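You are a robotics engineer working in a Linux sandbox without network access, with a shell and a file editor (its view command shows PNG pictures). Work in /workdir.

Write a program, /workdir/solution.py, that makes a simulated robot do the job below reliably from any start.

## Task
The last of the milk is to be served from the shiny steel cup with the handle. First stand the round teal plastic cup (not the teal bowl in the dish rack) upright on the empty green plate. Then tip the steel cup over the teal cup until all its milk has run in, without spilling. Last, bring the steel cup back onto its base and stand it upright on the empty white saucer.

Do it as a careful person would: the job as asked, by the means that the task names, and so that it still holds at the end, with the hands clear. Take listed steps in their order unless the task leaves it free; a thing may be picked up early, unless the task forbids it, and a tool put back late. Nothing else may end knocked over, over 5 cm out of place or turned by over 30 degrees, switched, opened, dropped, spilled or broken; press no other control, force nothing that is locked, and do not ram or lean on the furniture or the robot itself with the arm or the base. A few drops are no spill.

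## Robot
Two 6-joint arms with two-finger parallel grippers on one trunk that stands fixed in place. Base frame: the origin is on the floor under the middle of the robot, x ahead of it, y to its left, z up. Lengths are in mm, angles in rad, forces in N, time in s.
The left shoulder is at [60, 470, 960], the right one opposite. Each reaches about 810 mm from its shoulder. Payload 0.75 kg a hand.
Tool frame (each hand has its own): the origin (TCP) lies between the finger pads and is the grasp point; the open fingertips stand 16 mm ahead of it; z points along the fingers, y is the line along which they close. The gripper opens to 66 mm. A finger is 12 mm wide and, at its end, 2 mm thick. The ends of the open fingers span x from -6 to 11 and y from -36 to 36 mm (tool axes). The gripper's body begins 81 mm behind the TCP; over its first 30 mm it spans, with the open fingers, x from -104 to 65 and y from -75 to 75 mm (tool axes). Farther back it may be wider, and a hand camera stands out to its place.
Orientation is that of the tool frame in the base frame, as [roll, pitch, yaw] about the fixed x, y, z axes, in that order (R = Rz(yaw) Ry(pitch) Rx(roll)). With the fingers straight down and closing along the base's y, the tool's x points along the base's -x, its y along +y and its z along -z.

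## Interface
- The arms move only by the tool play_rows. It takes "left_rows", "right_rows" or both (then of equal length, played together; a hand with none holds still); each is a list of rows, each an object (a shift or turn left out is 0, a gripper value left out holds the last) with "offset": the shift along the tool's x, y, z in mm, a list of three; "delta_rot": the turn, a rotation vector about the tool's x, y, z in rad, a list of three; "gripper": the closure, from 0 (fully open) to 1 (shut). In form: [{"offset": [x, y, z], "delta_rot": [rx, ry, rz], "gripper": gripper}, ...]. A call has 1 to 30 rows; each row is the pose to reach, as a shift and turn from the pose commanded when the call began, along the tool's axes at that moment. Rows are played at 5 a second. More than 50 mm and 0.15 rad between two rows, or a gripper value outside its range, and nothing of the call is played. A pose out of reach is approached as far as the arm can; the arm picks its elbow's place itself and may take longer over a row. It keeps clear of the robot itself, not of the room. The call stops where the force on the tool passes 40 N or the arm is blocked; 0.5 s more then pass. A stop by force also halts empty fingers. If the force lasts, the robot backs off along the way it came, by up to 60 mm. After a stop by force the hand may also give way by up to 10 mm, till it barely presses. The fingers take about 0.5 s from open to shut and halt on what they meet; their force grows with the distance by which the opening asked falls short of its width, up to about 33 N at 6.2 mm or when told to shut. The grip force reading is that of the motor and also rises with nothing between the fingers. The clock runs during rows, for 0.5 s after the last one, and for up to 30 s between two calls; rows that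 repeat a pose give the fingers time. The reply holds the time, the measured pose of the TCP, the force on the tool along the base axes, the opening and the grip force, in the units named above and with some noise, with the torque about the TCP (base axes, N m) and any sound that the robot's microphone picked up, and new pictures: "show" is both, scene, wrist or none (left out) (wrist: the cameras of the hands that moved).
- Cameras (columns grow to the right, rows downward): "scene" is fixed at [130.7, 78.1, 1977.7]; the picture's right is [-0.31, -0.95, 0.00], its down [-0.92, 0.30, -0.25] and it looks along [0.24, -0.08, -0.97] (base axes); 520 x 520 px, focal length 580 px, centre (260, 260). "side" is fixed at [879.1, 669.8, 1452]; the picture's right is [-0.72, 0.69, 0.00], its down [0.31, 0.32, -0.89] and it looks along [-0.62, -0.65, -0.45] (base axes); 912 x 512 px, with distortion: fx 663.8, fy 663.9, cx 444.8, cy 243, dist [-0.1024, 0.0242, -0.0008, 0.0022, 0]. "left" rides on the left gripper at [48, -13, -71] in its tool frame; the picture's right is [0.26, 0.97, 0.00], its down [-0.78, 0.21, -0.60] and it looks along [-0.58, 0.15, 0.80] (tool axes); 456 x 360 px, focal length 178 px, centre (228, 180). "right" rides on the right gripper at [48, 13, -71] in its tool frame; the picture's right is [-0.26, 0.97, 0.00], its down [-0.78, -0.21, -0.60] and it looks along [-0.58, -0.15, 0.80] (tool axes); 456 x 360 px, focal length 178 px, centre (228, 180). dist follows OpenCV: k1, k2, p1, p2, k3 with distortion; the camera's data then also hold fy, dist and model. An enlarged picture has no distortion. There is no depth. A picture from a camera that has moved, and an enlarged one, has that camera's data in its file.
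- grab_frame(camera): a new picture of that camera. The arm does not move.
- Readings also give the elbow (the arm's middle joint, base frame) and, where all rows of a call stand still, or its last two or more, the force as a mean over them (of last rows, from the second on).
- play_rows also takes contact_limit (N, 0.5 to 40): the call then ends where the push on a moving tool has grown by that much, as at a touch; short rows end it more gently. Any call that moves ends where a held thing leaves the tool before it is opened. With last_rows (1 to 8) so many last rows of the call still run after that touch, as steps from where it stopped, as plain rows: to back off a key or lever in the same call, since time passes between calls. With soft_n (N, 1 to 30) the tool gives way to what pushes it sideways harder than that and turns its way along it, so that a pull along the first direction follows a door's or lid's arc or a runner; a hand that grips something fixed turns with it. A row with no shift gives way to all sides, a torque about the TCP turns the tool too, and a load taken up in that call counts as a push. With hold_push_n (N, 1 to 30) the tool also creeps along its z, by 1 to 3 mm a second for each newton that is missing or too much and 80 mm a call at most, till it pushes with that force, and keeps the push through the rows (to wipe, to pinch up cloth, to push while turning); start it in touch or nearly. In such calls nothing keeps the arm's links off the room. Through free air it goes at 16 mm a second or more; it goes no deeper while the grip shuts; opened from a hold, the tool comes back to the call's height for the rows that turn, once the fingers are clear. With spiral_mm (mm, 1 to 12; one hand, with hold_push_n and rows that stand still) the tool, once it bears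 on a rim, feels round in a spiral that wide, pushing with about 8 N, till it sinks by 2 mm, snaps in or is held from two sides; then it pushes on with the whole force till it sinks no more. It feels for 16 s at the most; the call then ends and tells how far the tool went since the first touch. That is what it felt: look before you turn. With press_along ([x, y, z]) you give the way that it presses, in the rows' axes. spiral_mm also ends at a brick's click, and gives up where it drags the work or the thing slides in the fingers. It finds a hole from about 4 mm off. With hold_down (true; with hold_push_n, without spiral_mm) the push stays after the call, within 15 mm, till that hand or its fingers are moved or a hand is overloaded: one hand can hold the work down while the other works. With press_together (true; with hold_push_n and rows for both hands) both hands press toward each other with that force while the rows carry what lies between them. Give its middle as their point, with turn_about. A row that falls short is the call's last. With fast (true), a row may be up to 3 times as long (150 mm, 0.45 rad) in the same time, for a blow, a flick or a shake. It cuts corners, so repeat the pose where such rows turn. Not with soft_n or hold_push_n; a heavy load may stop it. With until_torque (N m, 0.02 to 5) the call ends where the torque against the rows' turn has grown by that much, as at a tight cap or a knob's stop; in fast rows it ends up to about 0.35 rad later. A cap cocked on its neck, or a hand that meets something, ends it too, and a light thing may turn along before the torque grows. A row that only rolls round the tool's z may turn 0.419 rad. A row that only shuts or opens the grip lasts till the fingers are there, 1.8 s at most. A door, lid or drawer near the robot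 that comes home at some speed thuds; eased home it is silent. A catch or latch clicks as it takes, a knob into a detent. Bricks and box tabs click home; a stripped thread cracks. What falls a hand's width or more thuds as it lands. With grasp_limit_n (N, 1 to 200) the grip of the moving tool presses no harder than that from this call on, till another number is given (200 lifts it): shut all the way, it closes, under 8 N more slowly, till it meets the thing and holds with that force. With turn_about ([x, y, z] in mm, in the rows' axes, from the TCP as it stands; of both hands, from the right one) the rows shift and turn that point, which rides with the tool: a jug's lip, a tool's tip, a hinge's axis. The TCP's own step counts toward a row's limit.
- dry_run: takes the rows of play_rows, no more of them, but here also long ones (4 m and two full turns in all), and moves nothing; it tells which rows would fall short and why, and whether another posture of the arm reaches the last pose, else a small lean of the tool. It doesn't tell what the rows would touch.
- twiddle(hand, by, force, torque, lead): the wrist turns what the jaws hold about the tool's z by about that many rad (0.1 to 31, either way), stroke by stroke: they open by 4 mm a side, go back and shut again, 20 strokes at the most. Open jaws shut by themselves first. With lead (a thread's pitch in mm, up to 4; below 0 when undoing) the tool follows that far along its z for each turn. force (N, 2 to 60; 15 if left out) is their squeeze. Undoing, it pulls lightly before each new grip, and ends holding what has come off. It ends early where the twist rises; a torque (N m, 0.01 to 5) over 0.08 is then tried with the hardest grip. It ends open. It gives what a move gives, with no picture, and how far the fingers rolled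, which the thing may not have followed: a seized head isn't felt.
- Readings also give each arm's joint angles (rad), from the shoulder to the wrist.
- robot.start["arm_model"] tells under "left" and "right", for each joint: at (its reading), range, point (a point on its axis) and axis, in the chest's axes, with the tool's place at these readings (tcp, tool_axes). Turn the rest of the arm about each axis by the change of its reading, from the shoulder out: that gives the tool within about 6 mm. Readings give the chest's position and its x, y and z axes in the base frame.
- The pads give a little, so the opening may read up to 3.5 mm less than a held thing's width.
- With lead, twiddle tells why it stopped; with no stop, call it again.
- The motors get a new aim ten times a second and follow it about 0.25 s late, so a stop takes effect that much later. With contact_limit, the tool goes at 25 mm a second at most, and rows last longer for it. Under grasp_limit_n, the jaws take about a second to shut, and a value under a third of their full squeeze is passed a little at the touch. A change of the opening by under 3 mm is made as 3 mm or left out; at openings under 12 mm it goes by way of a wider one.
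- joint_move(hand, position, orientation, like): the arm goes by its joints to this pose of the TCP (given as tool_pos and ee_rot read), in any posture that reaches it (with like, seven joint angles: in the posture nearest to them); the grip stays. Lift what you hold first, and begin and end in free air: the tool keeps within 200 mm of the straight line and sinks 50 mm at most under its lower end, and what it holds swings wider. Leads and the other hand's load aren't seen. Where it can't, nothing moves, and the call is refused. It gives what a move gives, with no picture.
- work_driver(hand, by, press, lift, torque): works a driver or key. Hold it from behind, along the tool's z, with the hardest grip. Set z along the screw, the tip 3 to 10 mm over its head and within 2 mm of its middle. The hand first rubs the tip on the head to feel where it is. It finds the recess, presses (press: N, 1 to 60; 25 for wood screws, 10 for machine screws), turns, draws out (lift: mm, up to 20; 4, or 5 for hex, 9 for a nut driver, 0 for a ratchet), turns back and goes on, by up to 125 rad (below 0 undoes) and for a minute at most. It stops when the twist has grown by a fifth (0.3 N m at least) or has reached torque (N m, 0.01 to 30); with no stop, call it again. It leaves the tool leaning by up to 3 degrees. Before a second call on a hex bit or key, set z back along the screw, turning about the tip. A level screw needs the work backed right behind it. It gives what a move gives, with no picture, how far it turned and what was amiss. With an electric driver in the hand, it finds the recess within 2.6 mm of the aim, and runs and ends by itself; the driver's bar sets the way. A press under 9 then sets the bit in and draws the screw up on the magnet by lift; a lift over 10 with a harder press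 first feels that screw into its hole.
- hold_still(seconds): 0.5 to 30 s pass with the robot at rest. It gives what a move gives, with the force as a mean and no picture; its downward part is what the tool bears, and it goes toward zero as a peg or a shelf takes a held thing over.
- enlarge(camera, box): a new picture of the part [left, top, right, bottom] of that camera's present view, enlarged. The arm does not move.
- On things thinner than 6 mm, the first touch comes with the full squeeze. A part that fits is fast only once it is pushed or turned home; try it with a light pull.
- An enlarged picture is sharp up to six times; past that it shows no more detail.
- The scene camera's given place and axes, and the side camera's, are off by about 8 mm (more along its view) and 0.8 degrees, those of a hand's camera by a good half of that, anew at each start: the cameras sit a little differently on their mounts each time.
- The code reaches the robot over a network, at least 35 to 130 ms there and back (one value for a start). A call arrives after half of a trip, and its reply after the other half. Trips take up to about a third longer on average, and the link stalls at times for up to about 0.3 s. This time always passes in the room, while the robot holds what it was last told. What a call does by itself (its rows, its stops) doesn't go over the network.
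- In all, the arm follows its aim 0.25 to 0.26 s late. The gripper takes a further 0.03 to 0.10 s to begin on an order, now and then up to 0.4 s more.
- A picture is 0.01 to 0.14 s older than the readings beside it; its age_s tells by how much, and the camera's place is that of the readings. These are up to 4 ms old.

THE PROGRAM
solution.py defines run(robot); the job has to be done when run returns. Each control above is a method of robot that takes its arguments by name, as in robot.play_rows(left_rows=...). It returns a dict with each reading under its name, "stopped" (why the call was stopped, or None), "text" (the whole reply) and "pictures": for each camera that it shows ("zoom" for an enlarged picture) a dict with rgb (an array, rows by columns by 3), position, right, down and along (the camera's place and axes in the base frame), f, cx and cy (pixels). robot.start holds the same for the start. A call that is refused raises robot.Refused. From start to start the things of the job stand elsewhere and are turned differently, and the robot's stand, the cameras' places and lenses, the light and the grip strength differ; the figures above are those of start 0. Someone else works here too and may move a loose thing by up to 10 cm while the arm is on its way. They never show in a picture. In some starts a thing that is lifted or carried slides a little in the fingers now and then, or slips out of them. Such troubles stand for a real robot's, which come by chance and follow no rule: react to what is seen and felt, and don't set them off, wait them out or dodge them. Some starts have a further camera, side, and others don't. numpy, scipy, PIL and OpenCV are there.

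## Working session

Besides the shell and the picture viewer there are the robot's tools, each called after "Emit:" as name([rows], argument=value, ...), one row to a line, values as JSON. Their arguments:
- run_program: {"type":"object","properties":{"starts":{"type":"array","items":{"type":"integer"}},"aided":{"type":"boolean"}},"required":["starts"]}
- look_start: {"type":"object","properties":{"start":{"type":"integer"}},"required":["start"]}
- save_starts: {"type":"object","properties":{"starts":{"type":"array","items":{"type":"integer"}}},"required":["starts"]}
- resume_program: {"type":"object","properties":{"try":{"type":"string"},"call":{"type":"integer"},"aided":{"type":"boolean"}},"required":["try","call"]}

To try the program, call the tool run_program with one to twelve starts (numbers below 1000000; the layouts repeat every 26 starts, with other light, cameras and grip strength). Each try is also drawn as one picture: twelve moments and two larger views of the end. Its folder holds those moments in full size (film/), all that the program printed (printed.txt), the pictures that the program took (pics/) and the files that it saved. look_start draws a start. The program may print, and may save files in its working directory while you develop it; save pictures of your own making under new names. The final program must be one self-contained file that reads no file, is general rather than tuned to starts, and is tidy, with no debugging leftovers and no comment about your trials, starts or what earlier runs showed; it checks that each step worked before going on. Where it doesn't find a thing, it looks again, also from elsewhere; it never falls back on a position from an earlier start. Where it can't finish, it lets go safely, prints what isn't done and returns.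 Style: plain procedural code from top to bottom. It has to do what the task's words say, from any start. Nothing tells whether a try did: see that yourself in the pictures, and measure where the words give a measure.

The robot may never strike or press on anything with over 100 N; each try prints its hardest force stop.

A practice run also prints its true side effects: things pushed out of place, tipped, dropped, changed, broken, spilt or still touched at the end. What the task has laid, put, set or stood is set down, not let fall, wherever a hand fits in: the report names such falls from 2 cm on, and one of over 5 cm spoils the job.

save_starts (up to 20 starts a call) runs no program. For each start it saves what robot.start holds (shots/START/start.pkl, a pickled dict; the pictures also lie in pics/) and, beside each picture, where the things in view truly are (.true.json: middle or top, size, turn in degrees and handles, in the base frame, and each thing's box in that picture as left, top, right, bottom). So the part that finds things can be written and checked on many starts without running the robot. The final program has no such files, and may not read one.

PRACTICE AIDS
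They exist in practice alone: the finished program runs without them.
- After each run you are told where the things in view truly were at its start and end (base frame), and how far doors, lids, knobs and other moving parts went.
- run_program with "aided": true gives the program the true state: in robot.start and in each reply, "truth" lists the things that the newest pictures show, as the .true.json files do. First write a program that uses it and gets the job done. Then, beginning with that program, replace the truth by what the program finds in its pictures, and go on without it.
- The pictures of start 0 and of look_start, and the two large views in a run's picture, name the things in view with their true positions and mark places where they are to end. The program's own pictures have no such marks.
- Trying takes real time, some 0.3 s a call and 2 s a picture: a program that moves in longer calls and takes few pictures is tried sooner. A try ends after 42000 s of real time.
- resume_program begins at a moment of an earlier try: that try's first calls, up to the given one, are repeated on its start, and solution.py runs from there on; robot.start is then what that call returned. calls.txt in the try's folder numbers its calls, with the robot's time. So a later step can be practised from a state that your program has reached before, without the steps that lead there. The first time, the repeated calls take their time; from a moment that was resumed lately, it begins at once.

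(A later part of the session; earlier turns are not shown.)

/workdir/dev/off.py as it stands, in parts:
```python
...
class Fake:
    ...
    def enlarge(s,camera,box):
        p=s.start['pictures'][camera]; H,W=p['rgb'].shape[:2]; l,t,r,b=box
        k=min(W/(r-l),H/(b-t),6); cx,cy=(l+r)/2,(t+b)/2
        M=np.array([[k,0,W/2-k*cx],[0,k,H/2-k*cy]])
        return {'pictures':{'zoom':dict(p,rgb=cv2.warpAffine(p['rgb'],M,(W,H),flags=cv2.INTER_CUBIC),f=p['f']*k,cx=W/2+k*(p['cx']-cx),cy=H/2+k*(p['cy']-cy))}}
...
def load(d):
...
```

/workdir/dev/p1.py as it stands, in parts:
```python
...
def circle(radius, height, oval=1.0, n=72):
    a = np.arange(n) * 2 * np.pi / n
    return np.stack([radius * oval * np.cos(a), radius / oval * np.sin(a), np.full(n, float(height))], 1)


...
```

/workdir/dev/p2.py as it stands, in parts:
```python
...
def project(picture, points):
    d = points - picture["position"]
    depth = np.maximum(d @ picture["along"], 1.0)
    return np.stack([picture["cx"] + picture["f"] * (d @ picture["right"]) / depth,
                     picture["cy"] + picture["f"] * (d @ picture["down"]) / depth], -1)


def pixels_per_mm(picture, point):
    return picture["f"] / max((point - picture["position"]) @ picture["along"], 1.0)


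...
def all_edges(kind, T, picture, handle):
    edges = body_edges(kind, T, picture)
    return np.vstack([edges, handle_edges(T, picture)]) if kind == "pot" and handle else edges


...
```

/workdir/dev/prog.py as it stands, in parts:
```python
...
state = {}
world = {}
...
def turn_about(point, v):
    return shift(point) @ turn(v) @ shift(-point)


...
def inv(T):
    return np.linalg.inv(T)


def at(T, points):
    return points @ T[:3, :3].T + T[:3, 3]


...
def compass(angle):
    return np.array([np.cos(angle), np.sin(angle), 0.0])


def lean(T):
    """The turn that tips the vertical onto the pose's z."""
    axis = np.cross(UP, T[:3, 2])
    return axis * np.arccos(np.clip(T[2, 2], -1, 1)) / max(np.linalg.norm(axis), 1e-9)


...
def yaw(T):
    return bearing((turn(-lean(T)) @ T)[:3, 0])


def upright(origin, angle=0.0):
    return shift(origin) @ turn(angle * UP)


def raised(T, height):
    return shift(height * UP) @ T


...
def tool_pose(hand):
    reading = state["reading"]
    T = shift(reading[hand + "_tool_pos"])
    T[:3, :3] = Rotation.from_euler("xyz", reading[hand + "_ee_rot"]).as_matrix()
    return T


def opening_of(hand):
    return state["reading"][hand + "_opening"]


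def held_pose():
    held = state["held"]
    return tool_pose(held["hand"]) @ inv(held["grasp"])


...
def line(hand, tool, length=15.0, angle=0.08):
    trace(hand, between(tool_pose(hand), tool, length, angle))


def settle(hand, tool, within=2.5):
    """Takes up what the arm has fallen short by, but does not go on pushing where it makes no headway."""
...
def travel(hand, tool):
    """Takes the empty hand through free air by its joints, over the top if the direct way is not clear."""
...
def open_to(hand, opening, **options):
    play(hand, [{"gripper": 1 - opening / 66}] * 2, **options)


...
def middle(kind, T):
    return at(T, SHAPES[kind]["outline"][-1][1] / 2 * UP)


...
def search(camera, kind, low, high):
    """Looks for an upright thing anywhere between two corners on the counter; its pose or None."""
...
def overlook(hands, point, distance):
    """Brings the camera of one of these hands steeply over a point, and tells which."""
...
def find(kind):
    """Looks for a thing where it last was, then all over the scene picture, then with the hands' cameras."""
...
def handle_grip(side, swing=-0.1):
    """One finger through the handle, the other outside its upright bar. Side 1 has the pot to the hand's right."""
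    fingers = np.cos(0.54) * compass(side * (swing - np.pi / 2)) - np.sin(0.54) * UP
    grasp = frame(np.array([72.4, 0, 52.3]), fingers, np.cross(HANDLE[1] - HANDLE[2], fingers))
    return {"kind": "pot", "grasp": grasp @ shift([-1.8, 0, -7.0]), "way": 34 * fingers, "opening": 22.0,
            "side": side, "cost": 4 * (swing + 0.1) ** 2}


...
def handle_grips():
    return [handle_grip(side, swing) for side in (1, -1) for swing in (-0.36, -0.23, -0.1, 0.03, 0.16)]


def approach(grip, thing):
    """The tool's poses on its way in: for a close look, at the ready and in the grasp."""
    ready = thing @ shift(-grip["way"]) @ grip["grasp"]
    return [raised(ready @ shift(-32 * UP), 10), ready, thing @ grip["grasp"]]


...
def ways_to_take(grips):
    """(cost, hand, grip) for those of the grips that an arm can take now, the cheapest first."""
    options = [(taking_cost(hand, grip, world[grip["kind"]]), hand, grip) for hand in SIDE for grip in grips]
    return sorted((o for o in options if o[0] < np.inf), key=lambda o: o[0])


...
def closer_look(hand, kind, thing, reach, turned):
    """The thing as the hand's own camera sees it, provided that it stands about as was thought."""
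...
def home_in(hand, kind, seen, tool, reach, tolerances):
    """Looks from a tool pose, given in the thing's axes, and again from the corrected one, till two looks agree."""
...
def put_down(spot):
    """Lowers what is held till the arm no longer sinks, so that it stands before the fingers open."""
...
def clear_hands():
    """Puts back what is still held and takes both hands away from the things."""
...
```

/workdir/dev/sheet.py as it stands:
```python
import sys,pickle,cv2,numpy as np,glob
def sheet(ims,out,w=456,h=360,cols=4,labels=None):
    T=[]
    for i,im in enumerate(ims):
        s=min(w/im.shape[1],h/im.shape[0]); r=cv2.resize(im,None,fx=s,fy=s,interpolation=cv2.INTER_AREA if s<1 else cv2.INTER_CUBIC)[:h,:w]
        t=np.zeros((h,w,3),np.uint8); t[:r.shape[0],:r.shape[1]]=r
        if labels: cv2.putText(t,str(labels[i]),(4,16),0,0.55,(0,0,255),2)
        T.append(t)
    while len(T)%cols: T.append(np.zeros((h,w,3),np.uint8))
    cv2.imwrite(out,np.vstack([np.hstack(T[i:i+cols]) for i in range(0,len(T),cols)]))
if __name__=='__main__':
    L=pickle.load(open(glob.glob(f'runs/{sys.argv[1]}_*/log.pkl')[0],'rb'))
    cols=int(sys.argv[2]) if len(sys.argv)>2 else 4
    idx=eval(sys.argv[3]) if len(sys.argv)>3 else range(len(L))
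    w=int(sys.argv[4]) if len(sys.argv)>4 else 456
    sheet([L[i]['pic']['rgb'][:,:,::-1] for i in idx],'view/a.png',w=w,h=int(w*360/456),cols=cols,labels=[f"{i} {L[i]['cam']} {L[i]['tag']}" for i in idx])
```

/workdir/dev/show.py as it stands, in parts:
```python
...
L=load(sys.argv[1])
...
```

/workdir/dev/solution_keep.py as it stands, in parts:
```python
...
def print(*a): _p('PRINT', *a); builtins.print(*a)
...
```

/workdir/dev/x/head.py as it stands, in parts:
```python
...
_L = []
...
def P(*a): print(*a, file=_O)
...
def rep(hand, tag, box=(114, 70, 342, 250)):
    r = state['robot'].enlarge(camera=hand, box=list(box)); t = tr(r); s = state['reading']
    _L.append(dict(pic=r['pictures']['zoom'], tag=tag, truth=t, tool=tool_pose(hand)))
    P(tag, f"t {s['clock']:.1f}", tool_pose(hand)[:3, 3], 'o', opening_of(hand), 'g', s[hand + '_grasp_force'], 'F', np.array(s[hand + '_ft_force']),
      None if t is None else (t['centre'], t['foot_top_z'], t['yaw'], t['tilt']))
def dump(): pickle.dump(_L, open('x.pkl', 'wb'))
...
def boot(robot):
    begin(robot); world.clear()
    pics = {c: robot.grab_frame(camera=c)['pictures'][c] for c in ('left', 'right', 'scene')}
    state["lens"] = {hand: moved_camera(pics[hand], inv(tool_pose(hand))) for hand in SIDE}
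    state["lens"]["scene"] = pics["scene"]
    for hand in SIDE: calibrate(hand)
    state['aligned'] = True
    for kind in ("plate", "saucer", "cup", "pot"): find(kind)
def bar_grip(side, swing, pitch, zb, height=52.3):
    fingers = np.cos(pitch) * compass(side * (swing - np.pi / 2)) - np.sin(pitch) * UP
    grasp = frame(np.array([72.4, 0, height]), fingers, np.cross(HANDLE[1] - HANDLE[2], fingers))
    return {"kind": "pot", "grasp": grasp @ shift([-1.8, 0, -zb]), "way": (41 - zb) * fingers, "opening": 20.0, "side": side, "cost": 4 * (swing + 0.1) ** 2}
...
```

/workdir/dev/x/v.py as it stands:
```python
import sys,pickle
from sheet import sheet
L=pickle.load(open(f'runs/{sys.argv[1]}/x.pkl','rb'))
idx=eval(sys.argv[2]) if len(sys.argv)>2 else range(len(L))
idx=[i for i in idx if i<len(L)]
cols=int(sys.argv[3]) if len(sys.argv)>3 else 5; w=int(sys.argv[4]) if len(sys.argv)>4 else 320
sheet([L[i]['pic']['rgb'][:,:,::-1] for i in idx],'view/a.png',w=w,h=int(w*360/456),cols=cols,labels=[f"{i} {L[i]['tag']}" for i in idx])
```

View /workdir/view/a.png

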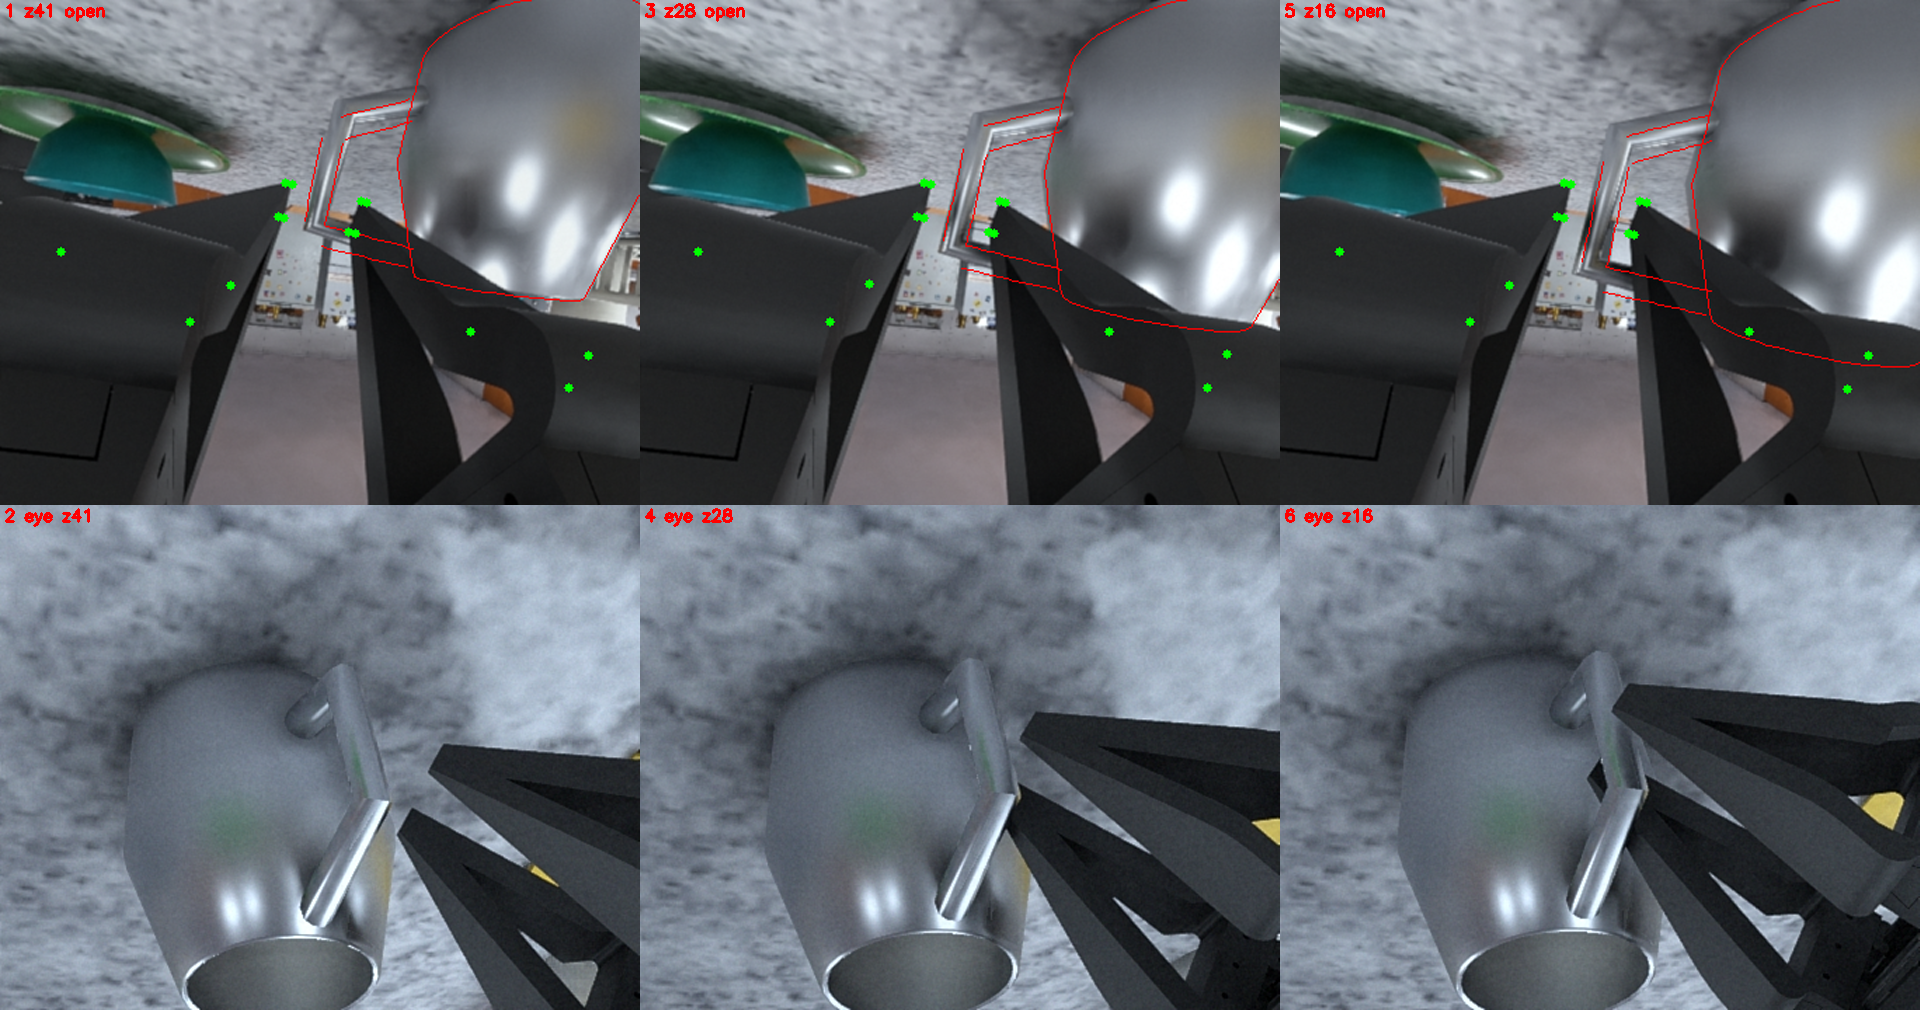

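```bash
cd /workdir; export OMP_NUM_THREADS=1 PYTHONPATH=$PYTHONPATH:dev; cat dev/t42.py; cat dev/show.py; cat > dev/t43.py <<'EOF'
"""collect handle takes: overlook, look, ready pictures"""
import sys,pickle,glob,re,numpy as np,cv2
from prog import *
out=[]
for d in sorted(glob.glob('runs/03[0-3]_start*')+glob.glob('runs/02[7-9]_start*')):
    try: L=pickle.load(open(d+'/log.pkl','rb')); txt=open(d+'/out.txt').read().split('\n')
    except Exception as e: continue
    cur=None; lenses={}; lastcal=None
    for l in txt:
        m=re.search(r'\] take (\w+) pot side=(-?1) ',l)
        if m: cur=dict(run=d[5:],hand=m[1],side=int(m[2]),idx=[],own=None); out.append(cur); continue
        if cur is not None:
            m=re.search(r'#(\d+) closer_look',l)
            if m: cur['idx'].append(int(m[1])); cur.setdefault('e',[]).append(L[int(m[1])]); continue
            m=re.search(r'#(\d+) peek taken',l)
            if m: cur['own']=L[int(m[1])+1] if L[int(m[1])+1].get('tag','').startswith('own') else None; cur['peek']=L[int(m[1])]
            m=re.search(r'-> opening ([\d.]+)',l)
            if m: cur['opening']=float(m[1]); cur=None
            elif 'PRINT' in l: cur['opening']=None; cur=None
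out=[c for c in out if c.get('opening')]
pickle.dump(out,open('dev/takes.pkl','wb'))
np.set_printoptions(precision=1,suppress=True)
for k,c in enumerate(out):
    h=c['hand']; es=c['e']
    look=[e for e in es if e['read'][h+'_opening']>60][-1]; ready=es[-1]
    p=np.array([72.4,0,52.3]); d=at(inv(look['T']),at(ready['T'],p))-p
    tr=lambda e:[t for t in e['truth'] or [] if t['name']=='milk pot']
    push=''
    if c.get('peek') and tr(c['peek']) and tr(ready): a,b=tr(ready)[0],tr(c['peek'])[0]; push=f"dyaw {(b['yaw']-a['yaw']+180)%360-180:.0f} dc {np.array(b['centre'])-a['centre']} tilt {b['tilt']}"
    print(k,c['run'],h,c['side'],len(es),'q %.2f %.2f'%(look['score'],ready['score']),'ready-look',d,'o',c['opening'],push)
EOF
python3 dev/t43.py
```

```text
from off import *
from sheet import sheet
ims=[];lab=[]
for run,idx in (('033_start44',[31,32,33,34]),('033_start62',[27,28,29,30]),('033_start63',[28,29,30,31]),('033_start66',[27,28,39,40])):
    L=load(run)
    for i in idx:
        e=L[i]; ims.append(e['pic']['rgb'][:,:,::-1]); lab.append(f"{run[-2:]} {i} {e['tag']}")
sheet(ims,'view/a.png',w=420,h=330,cols=4,labels=lab)
import sys,glob
from off import *
from sheet import sheet
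L=load(sys.argv[1])
idx=eval(sys.argv[2]) if len(sys.argv)>2 else range(len(L))
cols=int(sys.argv[3]) if len(sys.argv)>3 else 5
w=int(sys.argv[4]) if len(sys.argv)>4 else 330
plain=len(sys.argv)>5
ims=[];lab=[]
for i in idx:
    if i>=len(L): break
    e=L[i]
    if e['kind'] and not plain: ims.append(overlay(e['pic'],e['kind'],e['T'],guess=e['guess'])); lab.append(f"{i} {e['tag']} {e['cam'][0]} {e['kind']} {e['score']:.2f}")
    else: ims.append(e['pic']['rgb'][:,:,::-1]); lab.append(f"{i} {e['tag']}")
sheet(ims,'view/a.png',w=w,h=int(w*360/456),cols=cols,labels=lab)
0 028_start11 left -1 3 q 0.61 0.68 ready-look [-1.2  0.8 -1.7] o 9.4 dyaw 4 dc [ 1. -3.  1.] tilt 0
1 028_start11 left -1 3 q 0.69 0.71 ready-look [-0.8 -1.1  1. ] o 9.4 dyaw 5 dc [ 0. -4.  0.] tilt 0
2 028_start12 left 1 3 q 0.76 0.70 ready-look [-0.4 -1.6 -2.6] o 9.4 dyaw -8 dc [10.  1.  1.] tilt 1
3 028_start12 left 1 4 q 0.73 0.73 ready-look [-2.   1.6 -0.1] o 9.4 dyaw -8 dc [6. 0. 1.] tilt 0
4 028_start19 right -1 4 q 0.79 0.71 ready-look [-0.3 -3.1  1.2] o 9.6 dyaw 11 dc [7. 0. 1.] tilt 0
5 028_start19 left -1 3 q 0.68 0.70 ready-look [-0.9 -0.3  1. ] o 7.0 dyaw 5 dc [ 0. -4.  1.] tilt 1
6 028_start19 left -1 3 q 0.67 0.62 ready-look [-1.1 -0.6  1.7] o 9.1 dyaw 3 dc [-1. -2.  1.] tilt 0
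7 028_start2 right -1 3 q 0.71 0.59 ready-look [ 0.6  0.2 -0.4] o 9.0 dyaw 1 dc [1. 1. 1.] tilt 0
8 030_start10 left -1 3 q 0.67 0.69 ready-look [-1.2 -1.6 -0.4] o 9.4 dyaw 1 dc [-3.  0.  0.] tilt 0
9 030_start10 right 1 4 q 0.69 0.72 ready-look [ 2.1  1.7 -0.9] o 9.4 dyaw 0 dc [-2.  1.  1.] tilt 1
10 030_start12 left 1 3 q 0.74 0.77 ready-look [ 0.8 -2.   1.2] o 9.6 dyaw -3 dc [3. 0. 1.] tilt 0
11 030_start13 left 1 5 q 0.68 0.63 ready-look [-3.2  2.1  0.2] o 9.4 dyaw -1 dc [1. 2. 1.] tilt 1
12 030_start19 right -1 4 q 0.70 0.68 ready-look [ 1.6 -1.3  0.4] o 9.6 dyaw 5 dc [3. 0. 0.] tilt 0
13 030_start19 left -1 3 q 0.69 0.60 ready-look [ 0.5 -0.5  0.2] o 9.6 dyaw 0 dc [0. 0. 1.] tilt 0
14 030_start19 left -1 3 q 0.75 0.72 ready-look [ 0.4 -0.3  0.4] o 9.5 dyaw 4 dc [ 1. -3.  1.] tilt 0
15 030_start2 right -1 4 q 0.74 0.57 ready-look [ 1.3 -1.4  1.1] o 9.3 dyaw 0 dc [ 0. -1.  0.] tilt 0
16 030_start2 right -1 3 q 0.67 0.65 ready-look [-0.3  0.8  2. ] o 9.3 dyaw 2 dc [ 0. -2.  0.] tilt 0
17 030_start2 right -1 3 q 0.73 0.63 ready-look [ 1.1 -1.1  0.1] o 9.3 dyaw 1 dc [ 0. -2.  0.] tilt 0
18 030_start8 right -1 3 q 0.80 0.53 ready-look [-0.3  1.4 -2.3] o 9.4 dyaw 8 dc [ 8. -1.  1.] tilt 1
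19 030_start8 right -1 3 q 0.75 0.58 ready-look [-0.5 -2.1  0. ] o 9.4 dyaw 7 dc [ 6. -2.  0.] tilt 0
20 031_start1 left 1 3 q 0.73 0.65 ready-look [ 1.8  1.4 -0.3] o 9.5 dyaw 0 dc [ 1. -2.  1.] tilt 0
21 031_start13 left 1 4 q 0.57 0.67 ready-look [-4.4 -2.6  0.4] o 9.4 dyaw -6 dc [3. 2. 1.] tilt 0
22 031_start2 right -1 3 q 0.66 0.65 ready-look [ 0.4 -0.8  2.5] o 9.3 dyaw 1 dc [1. 0. 1.] tilt 0
23 031_start21 right -1 4 q 0.73 0.65 ready-look [3.1 0.7 0.7] o 9.5 dyaw 0 dc [ 0. -1.  1.] tilt 0
24 031_start25 right -1 4 q 0.71 0.50 ready-look [2.6 1.3 2.8] o 9.4 dyaw 3 dc [3. 1. 1.] tilt 0
25 031_start25 left -1 3 q 0.72 0.66 ready-look [ 0.1 -1.2  1.1] o 9.4 dyaw 3 dc [ 0. -3.  1.] tilt 0
26 031_start8 right 1 3 q 0.65 0.60 ready-look [ 0.1 -1.6  0.9] o 9.4 dyaw -4 dc [1. 3. 0.] tilt 0
27 032_start0 left 1 4 q 0.73 0.57 ready-look [-1.   0.4 -1.6] o 9.4 dyaw -6 dc [5. 1. 1.] tilt 0
28 032_start16 right -1 3 q 0.79 0.51 ready-look [0.8 0.7 0.5] o 9.5 dyaw 7 dc [ 6. -3.  1.] tilt 1
29 032_start20 right 1 3 q 0.59 0.63 ready-look [ 1.2  3.7 -2.5] o 9.8 dyaw -1 dc [-1.  1.  1.] tilt 0
30 032_start20 left -1 4 q 0.66 0.67 ready-look [ 1.4 -2.1 -1.3] o 9.5 dyaw 1 dc [-1.  1.  1.] tilt 0
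31 032_start22 left 1 5 q 0.65 0.59 ready-look [ 4.1 -0.5  1.5] o 9.3 dyaw -2 dc [2. 0. 1.] tilt 0
32 032_start23 left -1 5 q 0.67 0.67 ready-look [-0.5 -4.8  0.6] o 9.5 dyaw 1 dc [-2.  0.  1.] tilt 0
33 032_start3 right 1 4 q 0.66 0.64 ready-look [ 0.6  0.7 -1.9] o 9.6 dyaw -2 dc [0. 3. 1.] tilt 0
34 032_start37 left -1 3 q 0.67 0.69 ready-look [-0.5 -1.1  0.8] o 9.4 dyaw 4 dc [ 2. -3.  1.] tilt 0
35 032_start4 right 1 4 q 0.66 0.69 ready-look [ 1.9  0.1 -0.3] o 9.4 dyaw -1 dc [1. 1. 0.] tilt 0
36 032_start4 left -1 5 q 0.63 0.59 ready-look [ 3.7 -3.   3.2] o 9.2 dyaw 0 dc [-3. -2.  1.] tilt 0
37 032_start5 left -1 4 q 0.62 0.70 ready-look [ 0.6 -1.2 -0.8] o 9.4 dyaw 0 dc [-2.  1.  1.] tilt 1
38 032_start6 left 1 3 q 0.69 0.64 ready-look [0.2 0.3 1.6] o 9.4 dyaw -3 dc [2. 0. 1.] tilt 0
39 032_start7 right 1 4 q 0.68 0.70 ready-look [ 0.1 -0.   1.2] o 9.6 dyaw 0 dc [-3.  0.  1.] tilt 1
40 032_start7 left -1 3 q 0.64 0.65 ready-look [ 1.2 -0.3 -0.9] o 9.2 dyaw 1 dc [ 2. -2.  1.] tilt 0
41 032_start9 right 1 4 q 0.70 0.71 ready-look [-1.   2.7 -0.9] o 9.6 dyaw 0 dc [-1.  1.  0.] tilt 0
42 033_start40 left 1 5 q 0.69 0.49 ready-look [-0.3 -4.9 -2.7] o 9.5 dyaw -8 dc [7. 2. 1.] tilt 0
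43 033_start41 left -1 4 q 0.68 0.69 ready-look [ 0.6 -2.3  0.6] o 9.4 dyaw 3 dc [-1. -2.  1.] tilt 0
44 033_start43 right 1 4 q 0.65 0.65 ready-look [-0.1  1.6 -0. ] o 9.5 dyaw -2 dc [-1.  1.  0.] tilt 0
45 033_start44 left -1 5 q 0.71 0.55 ready-look [0.  1.5 2.5] o 9.4 dyaw 3 dc [-1. -4.  1.] tilt 1
46 033_start45 right -1 4 q 0.64 0.66 ready-look [ 1.  -0.2 -0.9] o 9.5 dyaw 2 dc [1. 0. 1.] tilt 0
47 033_start47 right 1 5 q 0.80 0.84 ready-look [ 2.4  3.9 -3.3] o 9.4 dyaw -5 dc [0. 4. 1.] tilt 2
48 033_start47 left -1 5 q 0.69 0.69 ready-look [-3.3 -4.7  3. ] o 9.4 dyaw 3 dc [ 0. -2.  0.] tilt 0
49 033_start50 left 1 4 q 0.78 0.70 ready-look [-1.6  0.2 -2. ] o 9.4 dyaw -4 dc [3. 1. 1.] tilt 0
50 033_start51 right -1 5 q 0.77 0.55 ready-look [1.9 3.4 2. ] o 9.6 dyaw 8 dc [5. 3. 1.] tilt 0
51 033_start51 left -1 3 q 0.67 0.64 ready-look [ 1.4 -0.3 -2.8] o 9.1 dyaw 0 dc [-1. -2.  1.] tilt 0
52 033_start51 left -1 4 q 0.69 0.74 ready-look [ 0.4 -0.1  3. ] o 9.4 dyaw 7 dc [-3. -7.  1.] tilt 0
53 033_start58 left 1 4 q 0.75 0.78 ready-look [-0.3  2.5  0.5] o 9.7 dyaw 0 dc [0. 2. 1.] tilt 0
54 033_start62 right 1 4 q 0.76 0.66 ready-look [ 0.6 -2.3 -1.2] o 9.5 dyaw -7 dc [-1.  6.  0.] tilt 0
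55 033_start63 left -1 3 q 0.65 0.76 ready-look [-0.9 -1.6  2.9] o 9.4 dyaw 3 dc [ 1. -2.  0.] tilt 0
56 033_start66 left 1 4 q 0.68 0.56 ready-look [ 0.2 -1.9  0.5] o 9.4 dyaw -7 dc [7. 3. 1.] tilt 0
57 033_start66 left 1 4 q 0.61 0.56 ready-look [-0.1 -3.  -2.5] o 9.4 dyaw -8 dc [9. 2. 1.] tilt 1
```

```bash
cd /workdir; export OMP_NUM_THREADS=1 PYTHONPATH=$PYTHONPATH:dev; cat dev/off.py; cat > dev/t44.py <<'EOF'
import sys,pickle
from off import *
from sheet import sheet
T=pickle.load(open('dev/takes.pkl','rb'))
def dec(e):
    p=dict(e['pic']); p['rgb']=cv2.imdecode(p['rgb'],1)
    if 'mask' in p: p['mask']=cv2.imdecode(p['mask'],0).astype(np.float32)
    return p
if __name__=='__main__':
  ims=[];lab=[]
  for k in eval(sys.argv[1]):
    c=T[k]; h=c['hand']; e=c['e'][-1] if sys.argv[2]=='ready' else [e for e in c['e'] if e['read'][h+'_opening']>60][-1]
    p=dec(e); im=np.ascontiguousarray(p['rgb'][:,:,::-1])
    for r in all_edges('pot',e['T'],p,True):
        a=project(p,at(e['T'],r[:3])); cv2.circle(im,tuple(np.round(a).astype(int)),1,(0,0,255),-1)
    if len(sys.argv)>3:
        u=project(p,at(e['T'],np.array([55.,0,52]))).astype(int); r=int(48*pixels_per_mm(p,at(e['T'],np.array([55.,0,52]))))
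        im=cv2.copyMakeBorder(im,r,r,r,r,0)[u[1]:u[1]+2*r,u[0]:u[0]+2*r]
    ims.append(im); lab.append(f"{k} {c['run'][-7:]} {h[0]}{c['side']}")
  sheet(ims,'view/a.png',w=400,h=400 if len(sys.argv)>3 else 316,cols=4,labels=lab)
EOF
python3 dev/t44.py "[45,54,55,56,57,50,42,43,53,39,41,37]" ready crop
```

```text
import sys,json,pickle,time
sys.path.insert(0,'dev')
import numpy as np
import prog as P
from prog import *
TN={'cup':'plastic cup','plate':'bread plate','saucer':'saucer','pot':'milk pot'}
def true_pose(kind,things):
    t=[t for t in things if t['name']==TN[kind]]
    if not t: return None
    t=t[0]
    if kind=='pot':
        a=np.radians(t['yaw']+180); c=np.array(t['centre'])-18*compass(a)
    else: a=np.radians(t['yaw']); c=np.array(t['centre'],float)
    c[2]=t['foot_top_z'][0]
    return upright(c,a)
def things_of(i):
    out={}
    import glob
    for f in sorted(glob.glob(f'shots/{i}/pics/*.true.json')):
        for t in json.load(open(f))['things']: out.setdefault(t['name'],t)
    return list(out.values())
def fake(hand,tool):
    state['reading'][hand+'_tool_pos']=tool[:3,3].copy()
    state['reading'][hand+'_ee_rot']=Rotation.from_matrix(tool[:3,:3]).as_euler('xyz')
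def setup(i):
    s=pickle.load(open(f'shots/{i}/start.pkl','rb'))
    state.update(reading=dict(s),held=None,poured=False,turns=0,missed=[],failed=[],fresh=None,strength=STRENGTH,drift={h:np.zeros(6) for h in SIDE})
    state['lens']={h:moved_camera(s['pictures'][h],inv(tool_pose(h))) for h in SIDE}; state['lens']['scene']=s['pictures']['scene']
    th=things_of(i); world.clear()
    for k in TN: world[k]=true_pose(k,th)
    return s,th
def parked():
    for h in SIDE: fake(h,shift([300,SIDE[h]*470,1160])@pointing(0,1.2))
class Fake:
    def __init__(s,start): s.start=start
    def grab_frame(s,camera): return {'pictures':{camera:dict(s.start['pictures'][camera])}}
    def enlarge(s,camera,box):
        p=s.start['pictures'][camera]; H,W=p['rgb'].shape[:2]; l,t,r,b=box
        k=min(W/(r-l),H/(b-t),6); cx,cy=(l+r)/2,(t+b)/2
        M=np.array([[k,0,W/2-k*cx],[0,k,H/2-k*cy]])
        return {'pictures':{'zoom':dict(p,rgb=cv2.warpAffine(p['rgb'],M,(W,H),flags=cv2.INTER_CUBIC),f=p['f']*k,cx=W/2+k*(p['cx']-cx),cy=H/2+k*(p['cy']-cy))}}
def overlay(pic,kind,T,handle=True,k=1,guess=None):
    im=cv2.resize(pic['rgb'][:,:,::-1],None,fx=k,fy=k,interpolation=cv2.INTER_CUBIC)
    if 'mask' in pic:
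        m=cv2.resize(pic['mask'].astype(np.float32),None,fx=k,fy=k)<0.5; im[m]=im[m]*0.6+np.array([60,0,60])
    for TT,col in ((guess,(255,128,0)),(T,(0,0,255))):
        if TT is None: continue
        e=all_edges(kind,TT,pic,handle); U=project(pic,laid_out(e,TT,pic)[0])
        for u in ((U+0.5)*k-0.5)[::(1 if TT is T else 3)]:
            if np.all(np.abs(u)<9999): cv2.circle(im,(int(u[0]*16),int(u[1]*16)),14,col,-1,cv2.LINE_AA,4)
    return im

def load(d):
    import glob
    L=pickle.load(open(sorted(glob.glob(f'runs/{d}' if glob.glob(f'runs/{d}') else f'runs/{d}*'))[0]+'/log.pkl','rb'))
    for e in L:
        p=e['pic']
        if p['rgb'].ndim<3: p['rgb']=cv2.imdecode(p['rgb'],1); 
        if 'mask' in p: p['mask']=(cv2.imdecode(p['mask'],0) if min(p['mask'].shape+(1,)[:2-p['mask'].ndim])==1 else p['mask']).astype(np.float32)
    return L
```

View /workdir/view/a.png

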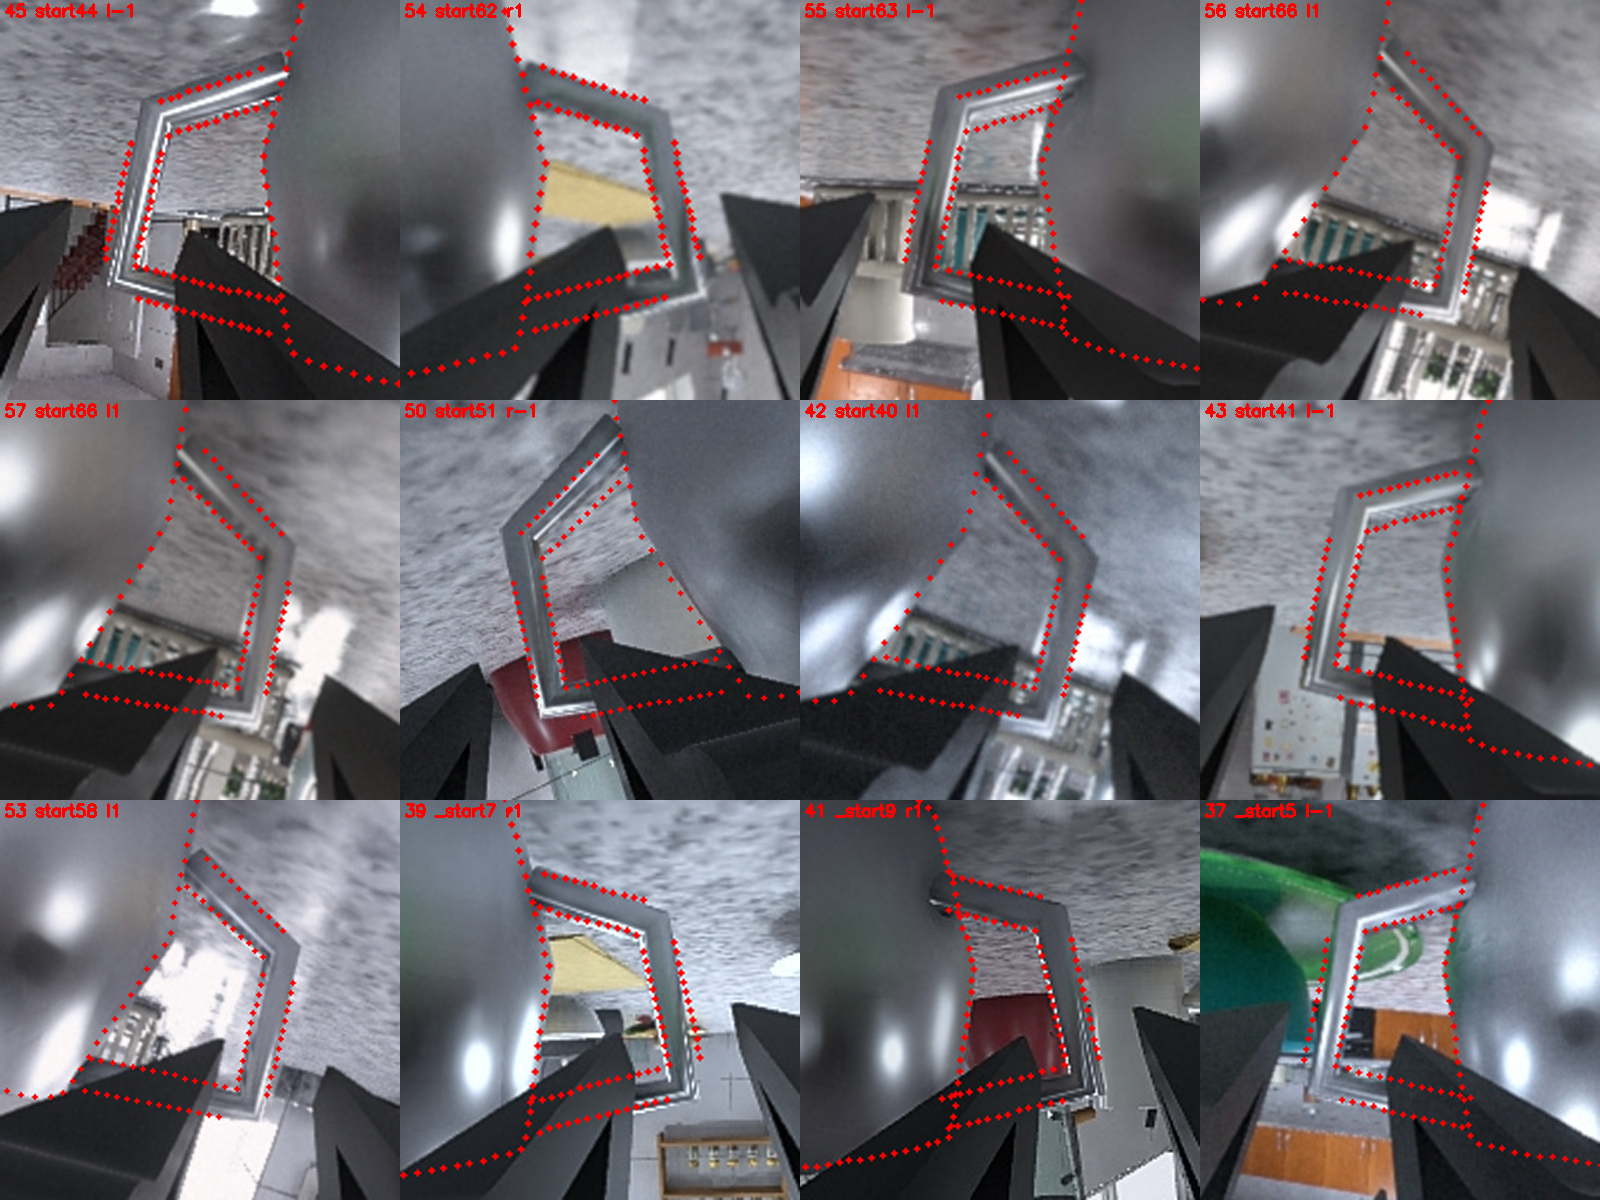

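```bash
cd /workdir; cat > dev/x/x9.py <<'EOF'
def bar_of(t):
    a = np.radians(t['yaw'] + 180); return np.array(t['centre']) + 54 * compass(a)
def trial(pitch, height, depths):
    price, h, grip = ways_to_take(handle_grips())[0]
    swing = min((-0.36, -0.23, -0.1, 0.03, 0.16), key=lambda w: np.abs(handle_grip(grip['side'], w)['grasp'] - grip['grasp']).sum())
    P('=====', pitch, height, h, grip['side'], swing)
    kind, origin = 'pot', world['pot']
    overlook([h], middle(kind, origin), 250)
    seen = closer_look(h, kind, origin, 45, False)
    seen = upright(seen[:3, 3], yaw(seen))
    look, ready, _ = approach(bar_grip(grip['side'], swing, 0.54, 7, 48), np.eye(4))
    travel(h, seen @ look)
    seen = home_in(h, kind, seen, look, 32, (11, 11, 14))
    open_to(h, 20)
    line(h, seen @ ready, 10)
    seen = home_in(h, kind, seen, ready, 12, (2.5, 2.5, 3.5, 5))
    _L.append(dict(seen=seen, lens=dict(state['lens'][h], rgb=None), tag='meta', pic=dict(rgb=np.zeros((36, 45, 3), np.uint8)), grip=grip, hand=h))
    first = None
    for zb in depths:
        g = bar_grip(grip['side'], swing, pitch, zb, height); tool = seen @ g['grasp']
        line(h, tool, 4, 0.04); settle(h, tool, 1.5)
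        r = state['robot'].enlarge(camera=h, box=[60, 40, 396, 305]); t = tr(r)
        _L.append(dict(pic=r['pictures']['zoom'], tag=f'p{pitch} h{height} z{zb}', truth=t, tool=tool_pose(h), opening=opening_of(h), seen=seen))
        first = bar_of(t) if first is None else first
        P(f'  z{zb}', 'bar in tool', at(inv(tool_pose(h)) @ seen, np.array([72.4, 0, height])), 'pushed %.1f' % np.linalg.norm((bar_of(t) - first)[:2]), 'tilt', t['tilt'])
        if np.linalg.norm((bar_of(t) - first)[:2]) > 6: break
    open_to(h, 0, grasp_limit_n=200); rep(h, 'shut', (60, 40, 396, 305))
    tool = tool_pose(h); thing = turn_about(tool[:3, 3], -lean(seen)) @ seen
    state["held"] = dict(g, hand=h, grasp=inv(thing) @ tool, level=thing[2, 3] - origin[2, 3], width=opening_of(h), aloft=False, sag=0)
    spot = held_pose()
    line(h, raised(tool, 22), 4); settle(h, raised(tool, 22), 2); rep(h, ' up')
    for f in (8, 4, 1):
        open_to(h, 0, grasp_limit_n=f); rep(h, f'  f{f}')
        if _L[-1]['truth']['tilt'] > 12: break
    open_to(h, 0, grasp_limit_n=200); rep(h, ' again')
    put_down(spot); clear_hands(); find('pot')
def run(robot):
    boot(robot)
    try:
        for pitch, height in ((0.54, 47), (0.54, 42), (0.4, 47)):
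            trial(pitch, height, (41, 28, 20, 14, 10, 6, 2, -2, -6, -10, -14, -18, -22))
    except Trouble as e:
        P(e)
    dump()
EOF
cat dev/prog.py dev/x/head.py dev/x/x9.py > solution.py
```

```text
(no output)
```

Emit:
resume_program(try="033_start41", call=60, aided=true)

```text
start 41: the program ran to its end; ended at 257 s after 187 calls; force stops 0; side effects: none; picture: runs/042_start41/film.png
truly, at the start (base frame, mm): plastic cup middle [615.0, -86.0, 925.0], turned 89.0 degrees; bread plate middle [343.0, -60.0, 911.0], turned -5.0 degrees; milk pot middle [533.0, 119.0, 942.0], turned -3.0 degrees; saucer middle [323.0, 237.0, 911.0], turned -94.0 degrees; wiping cloth middle [564.0, 350.0, 901.0], its own corners [[516.0, 451.0, 901.0], [514.0, 253.0, 901.0], [519.0, 250.0, 903.0], [517.0, 449.0, 904.0]], 53% lying open; strawberry middle [625.0, 514.0, 917.0], turned -91.0 degrees; fruit dish middle [640.0, 510.0, 921.0], turned -90.0 degrees; strawberry middle [657.0, 510.0, 920.0], turned -90.0 degrees; pestle middle [620.0, 680.0, 970.0], turned -90.0 degrees; milk jug middle [657.0, 340.0, 960.0], turned 0.0 degrees
truly, at the end (base frame, mm): plastic cup middle [344.0, -59.0, 934.0], turned 117.0 degrees; bread plate middle [343.0, -60.0, 911.0], turned -5.0 degrees; milk pot middle [513.0, 82.0, 942.0], turned 8.0 degrees; saucer middle [323.0, 237.0, 911.0], turned -94.0 degrees; wiping cloth middle [564.0, 350.0, 901.0], its own corners [[516.0, 451.0, 901.0], [514.0, 253.0, 901.0], [519.0, 250.0, 903.0], [517.0, 449.0, 904.0]], 53% lying open; strawberry middle [625.0, 514.0, 917.0], turned -91.0 degrees; fruit dish middle [640.0, 510.0, 921.0], turned -90.0 degrees; strawberry middle [657.0, 510.0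, 920.0], turned -90.0 degrees; pestle middle [620.0, 680.0, 970.0], turned -90.0 degrees; milk jug middle [657.0, 340.0, 960.0], turned 0.0 degrees
```

```bash
cd /workdir; cat runs/042_start41/out.txt | cut -c1-160
```

```text
===== 0.54 47 left -1 -0.1
  z41 bar in tool [ 2.1  0.4 41.4] pushed 0.0 tilt 0
  z28 bar in tool [ 2.3  0.  28.2] pushed 0.0 tilt 0
  z20 bar in tool [ 2.1 -0.6 21. ] pushed 0.0 tilt 0
  z14 bar in tool [ 2.7 -0.7 14.3] pushed 0.0 tilt 0
  z10 bar in tool [2.8 1.  9.9] pushed 0.0 tilt 0
  z6 bar in tool [0.9 0.5 6.1] pushed 0.0 tilt 0
  z2 bar in tool [0.6 0.7 1.5] pushed 0.0 tilt 0
  z-2 bar in tool [ 1.6 -0.9 -1.4] pushed 1.9 tilt 0
  z-6 bar in tool [ 1.2 -1.1 -6.3] pushed 4.9 tilt 0
  z-10 bar in tool [ 1.9 -0.2 -9.9] pushed 7.8 tilt 0
shut t 123.8 [482.  101.  944.4] o 5.0 g 33.3 F [-5.9  3.3  4.1] ([532.0, 111.0, 946.0], [896.0, 996.0], -2.0, 8)
 up t 126.9 [482.9 101.5 966.9] o 10.1 g 0.6 F [  1.1   0.1 -10.9] ([531.0, 108.0, 955.0], [893.0, 1017.0], -5.0, 17)
  f8 t 128.4 [484.6 101.2 973.5] o 5.0 g 7.4 F [ 4.4 -1.5 -8.5] ([530.0, 94.0, 957.0], [891.0, 1024.0], -26.0, 27)
 again t 129.4 [484.6 101.2 973.8] o 4.6 g 32.9 F [ 4.5 -2.8 -8.3] ([530.0, 94.0, 958.0], [891.0, 1024.0], -26.0, 27)
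===== 0.54 42 left -1 -0.1
  z41 bar in tool [ 1.2 -0.3 40.7] pushed 0.0 tilt 0
  z28 bar in tool [ 2.3 -0.8 27.6] pushed 0.0 tilt 0
  z20 bar in tool [ 2.   0.9 18.8] pushed 2.3 tilt 3
  z14 bar in tool [ 2.4  0.3 13.7] pushed 1.6 tilt 2
  z10 bar in tool [ 2.3 -0.1 10.5] pushed 2.5 tilt 3
  z6 bar in tool [ 1.  -0.4  5. ] pushed 8.1 tilt 10
shut t 173.4 [463.6 133.4 945.1] o 6.3 g 32.8 F [10.6 -3.2  1.3] ([514.0, 123.0, 944.0], [897.0, 990.0], -18.0, 3)
 up t 177.3 [463.8 133.1 967.7] o 6.3 g 32.5 F [  8.1  -3.  -11.5] ([514.0, 123.0, 966.0], [920.0, 1011.0], -17.0, 2)
  f8 t 178.3 [464.1 132.9 969.1] o 7.1 g 9.2 F [  6.7  -2.4 -10.4] ([515.0, 123.0, 965.0], [921.0, 1009.0], -17.0, 1)
  f4 t 179.3 [463.4 132.3 971.5] o 11.5 g 2.5 F [-0.7 -0.3 -9.9] ([509.0, 118.0, 954.0], [894.0, 1014.0], -26.0, 15)
 again t 180.3 [463.7 132.1 973.5] o 6.1 g 32.3 F [ 3.4 -0.7 -9.4] ([510.0, 113.0, 963.0], [908.0, 1018.0], -33.0, 17)
===== 0.4 47 left -1 -0.1
  z41 bar in tool [ 0.9  0.5 40.5] pushed 0.0 tilt 0
  z28 bar in tool [ 1.2 -0.4 28.6] pushed 0.0 tilt 0
  z20 bar in tool [ 2.   0.6 19.3] pushed 0.0 tilt 0
  z14 bar in tool [ 1.5 -0.5 14.5] pushed 0.0 tilt 0
  z10 bar in tool [ 3.2 -0.3 10.3] pushed 0.0 tilt 0
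  z6 bar in tool [1.1 0.5 6.3] pushed 0.0 tilt 0
  z2 bar in tool [ 1.8 -0.6  1.8] pushed 0.0 tilt 0
  z-2 bar in tool [ 0.9  0.5 -2.3] pushed 0.0 tilt 0
  z-6 bar in tool [ 2.2 -0.5 -7. ] pushed 1.0 tilt 0
  z-10 bar in tool [ 1.2  0.4 -9.7] pushed 1.9 tilt 0
  z-14 bar in tool [  2.3   0.9 -14.9] pushed 1.9 tilt 0
  z-18 bar in tool [  2.2  -0.3 -17.3] pushed 3.2 tilt 0
  z-22 bar in tool [  2.8   0.8 -22.4] pushed 8.2 tilt 3
shut t 232.5 [471.8  74.3 939.3] o 8.6 g 33.6 F [ 5.6 -2.1  7.4] ([513.0, 102.0, 944.0], [896.0, 993.0], 12.0, 5)
 up t 236.3 [472.2  74.4 959.4] o 2.7 g 32.9 F [  6.8  -5.4 -11.1] ([517.0, 99.0, 958.0], [905.0, 1011.0], 6.0, 14)
  f8 t 237.8 [473.   74.8 967.6] o 2.9 g 22.4 F [ 6.4 -2.3 -1.9] ([515.0, 77.0, 956.0], [892.0, 1021.0], -20.0, 23)
 again t 238.8 [473.2  74.8 968.1] o 2.9 g 33.1 F [ 6.  -3.2 -0.8] ([515.0, 77.0, 956.0], [892.0, 1021.0], -20.0, 23)
```

```bash
cd /workdir; export OMP_NUM_THREADS=1 PYTHONPATH=$PYTHONPATH:dev; python3 - <<'EOF'
import pickle
L=pickle.load(open('runs/042_start41/x.pkl','rb'))
print([(i,e['tag']) for i,e in enumerate(L)])
EOF
python3 dev/x/v.py 042_start41 "[7,10,11,12,13,19,21,22,23,25,35,39,40,41,42,43]" 4 420
```

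```text
[(0, 'meta'), (1, 'p0.54 h47 z41'), (2, 'p0.54 h47 z28'), (3, 'p0.54 h47 z20'), (4, 'p0.54 h47 z14'), (5, 'p0.54 h47 z10'), (6, 'p0.54 h47 z6'), (7, 'p0.54 h47 z2'), (8, 'p0.54 h47 z-2'), (9, 'p0.54 h47 z-6'), (10, 'p0.54 h47 z-10'), (11, 'shut'), (12, ' up'), (13, '  f8'), (14, ' again'), (15, 'meta'), (16, 'p0.54 h42 z41'), (17, 'p0.54 h42 z28'), (18, 'p0.54 h42 z20'), (19, 'p0.54 h42 z14'), (20, 'p0.54 h42 z10'), (21, 'p0.54 h42 z6'), (22, 'shut'), (23, ' up'), (24, '  f8'), (25, '  f4'), (26, ' again'), (27, 'meta'), (28, 'p0.4 h47 z41'), (29, 'p0.4 h47 z28'), (30, 'p0.4 h47 z20'), (31, 'p0.4 h47 z14'), (32, 'p0.4 h47 z10'), (33, 'p0.4 h47 z6'), (34, 'p0.4 h47 z2'), (35, 'p0.4 h47 z-2'), (36, 'p0.4 h47 z-6'), (37, 'p0.4 h47 z-10'), (38, 'p0.4 h47 z-14'), (39, 'p0.4 h47 z-18'), (40, 'p0.4 h47 z-22'), (41, 'shut'), (42, ' up'), (43, '  f8'), (44, ' again')]
```

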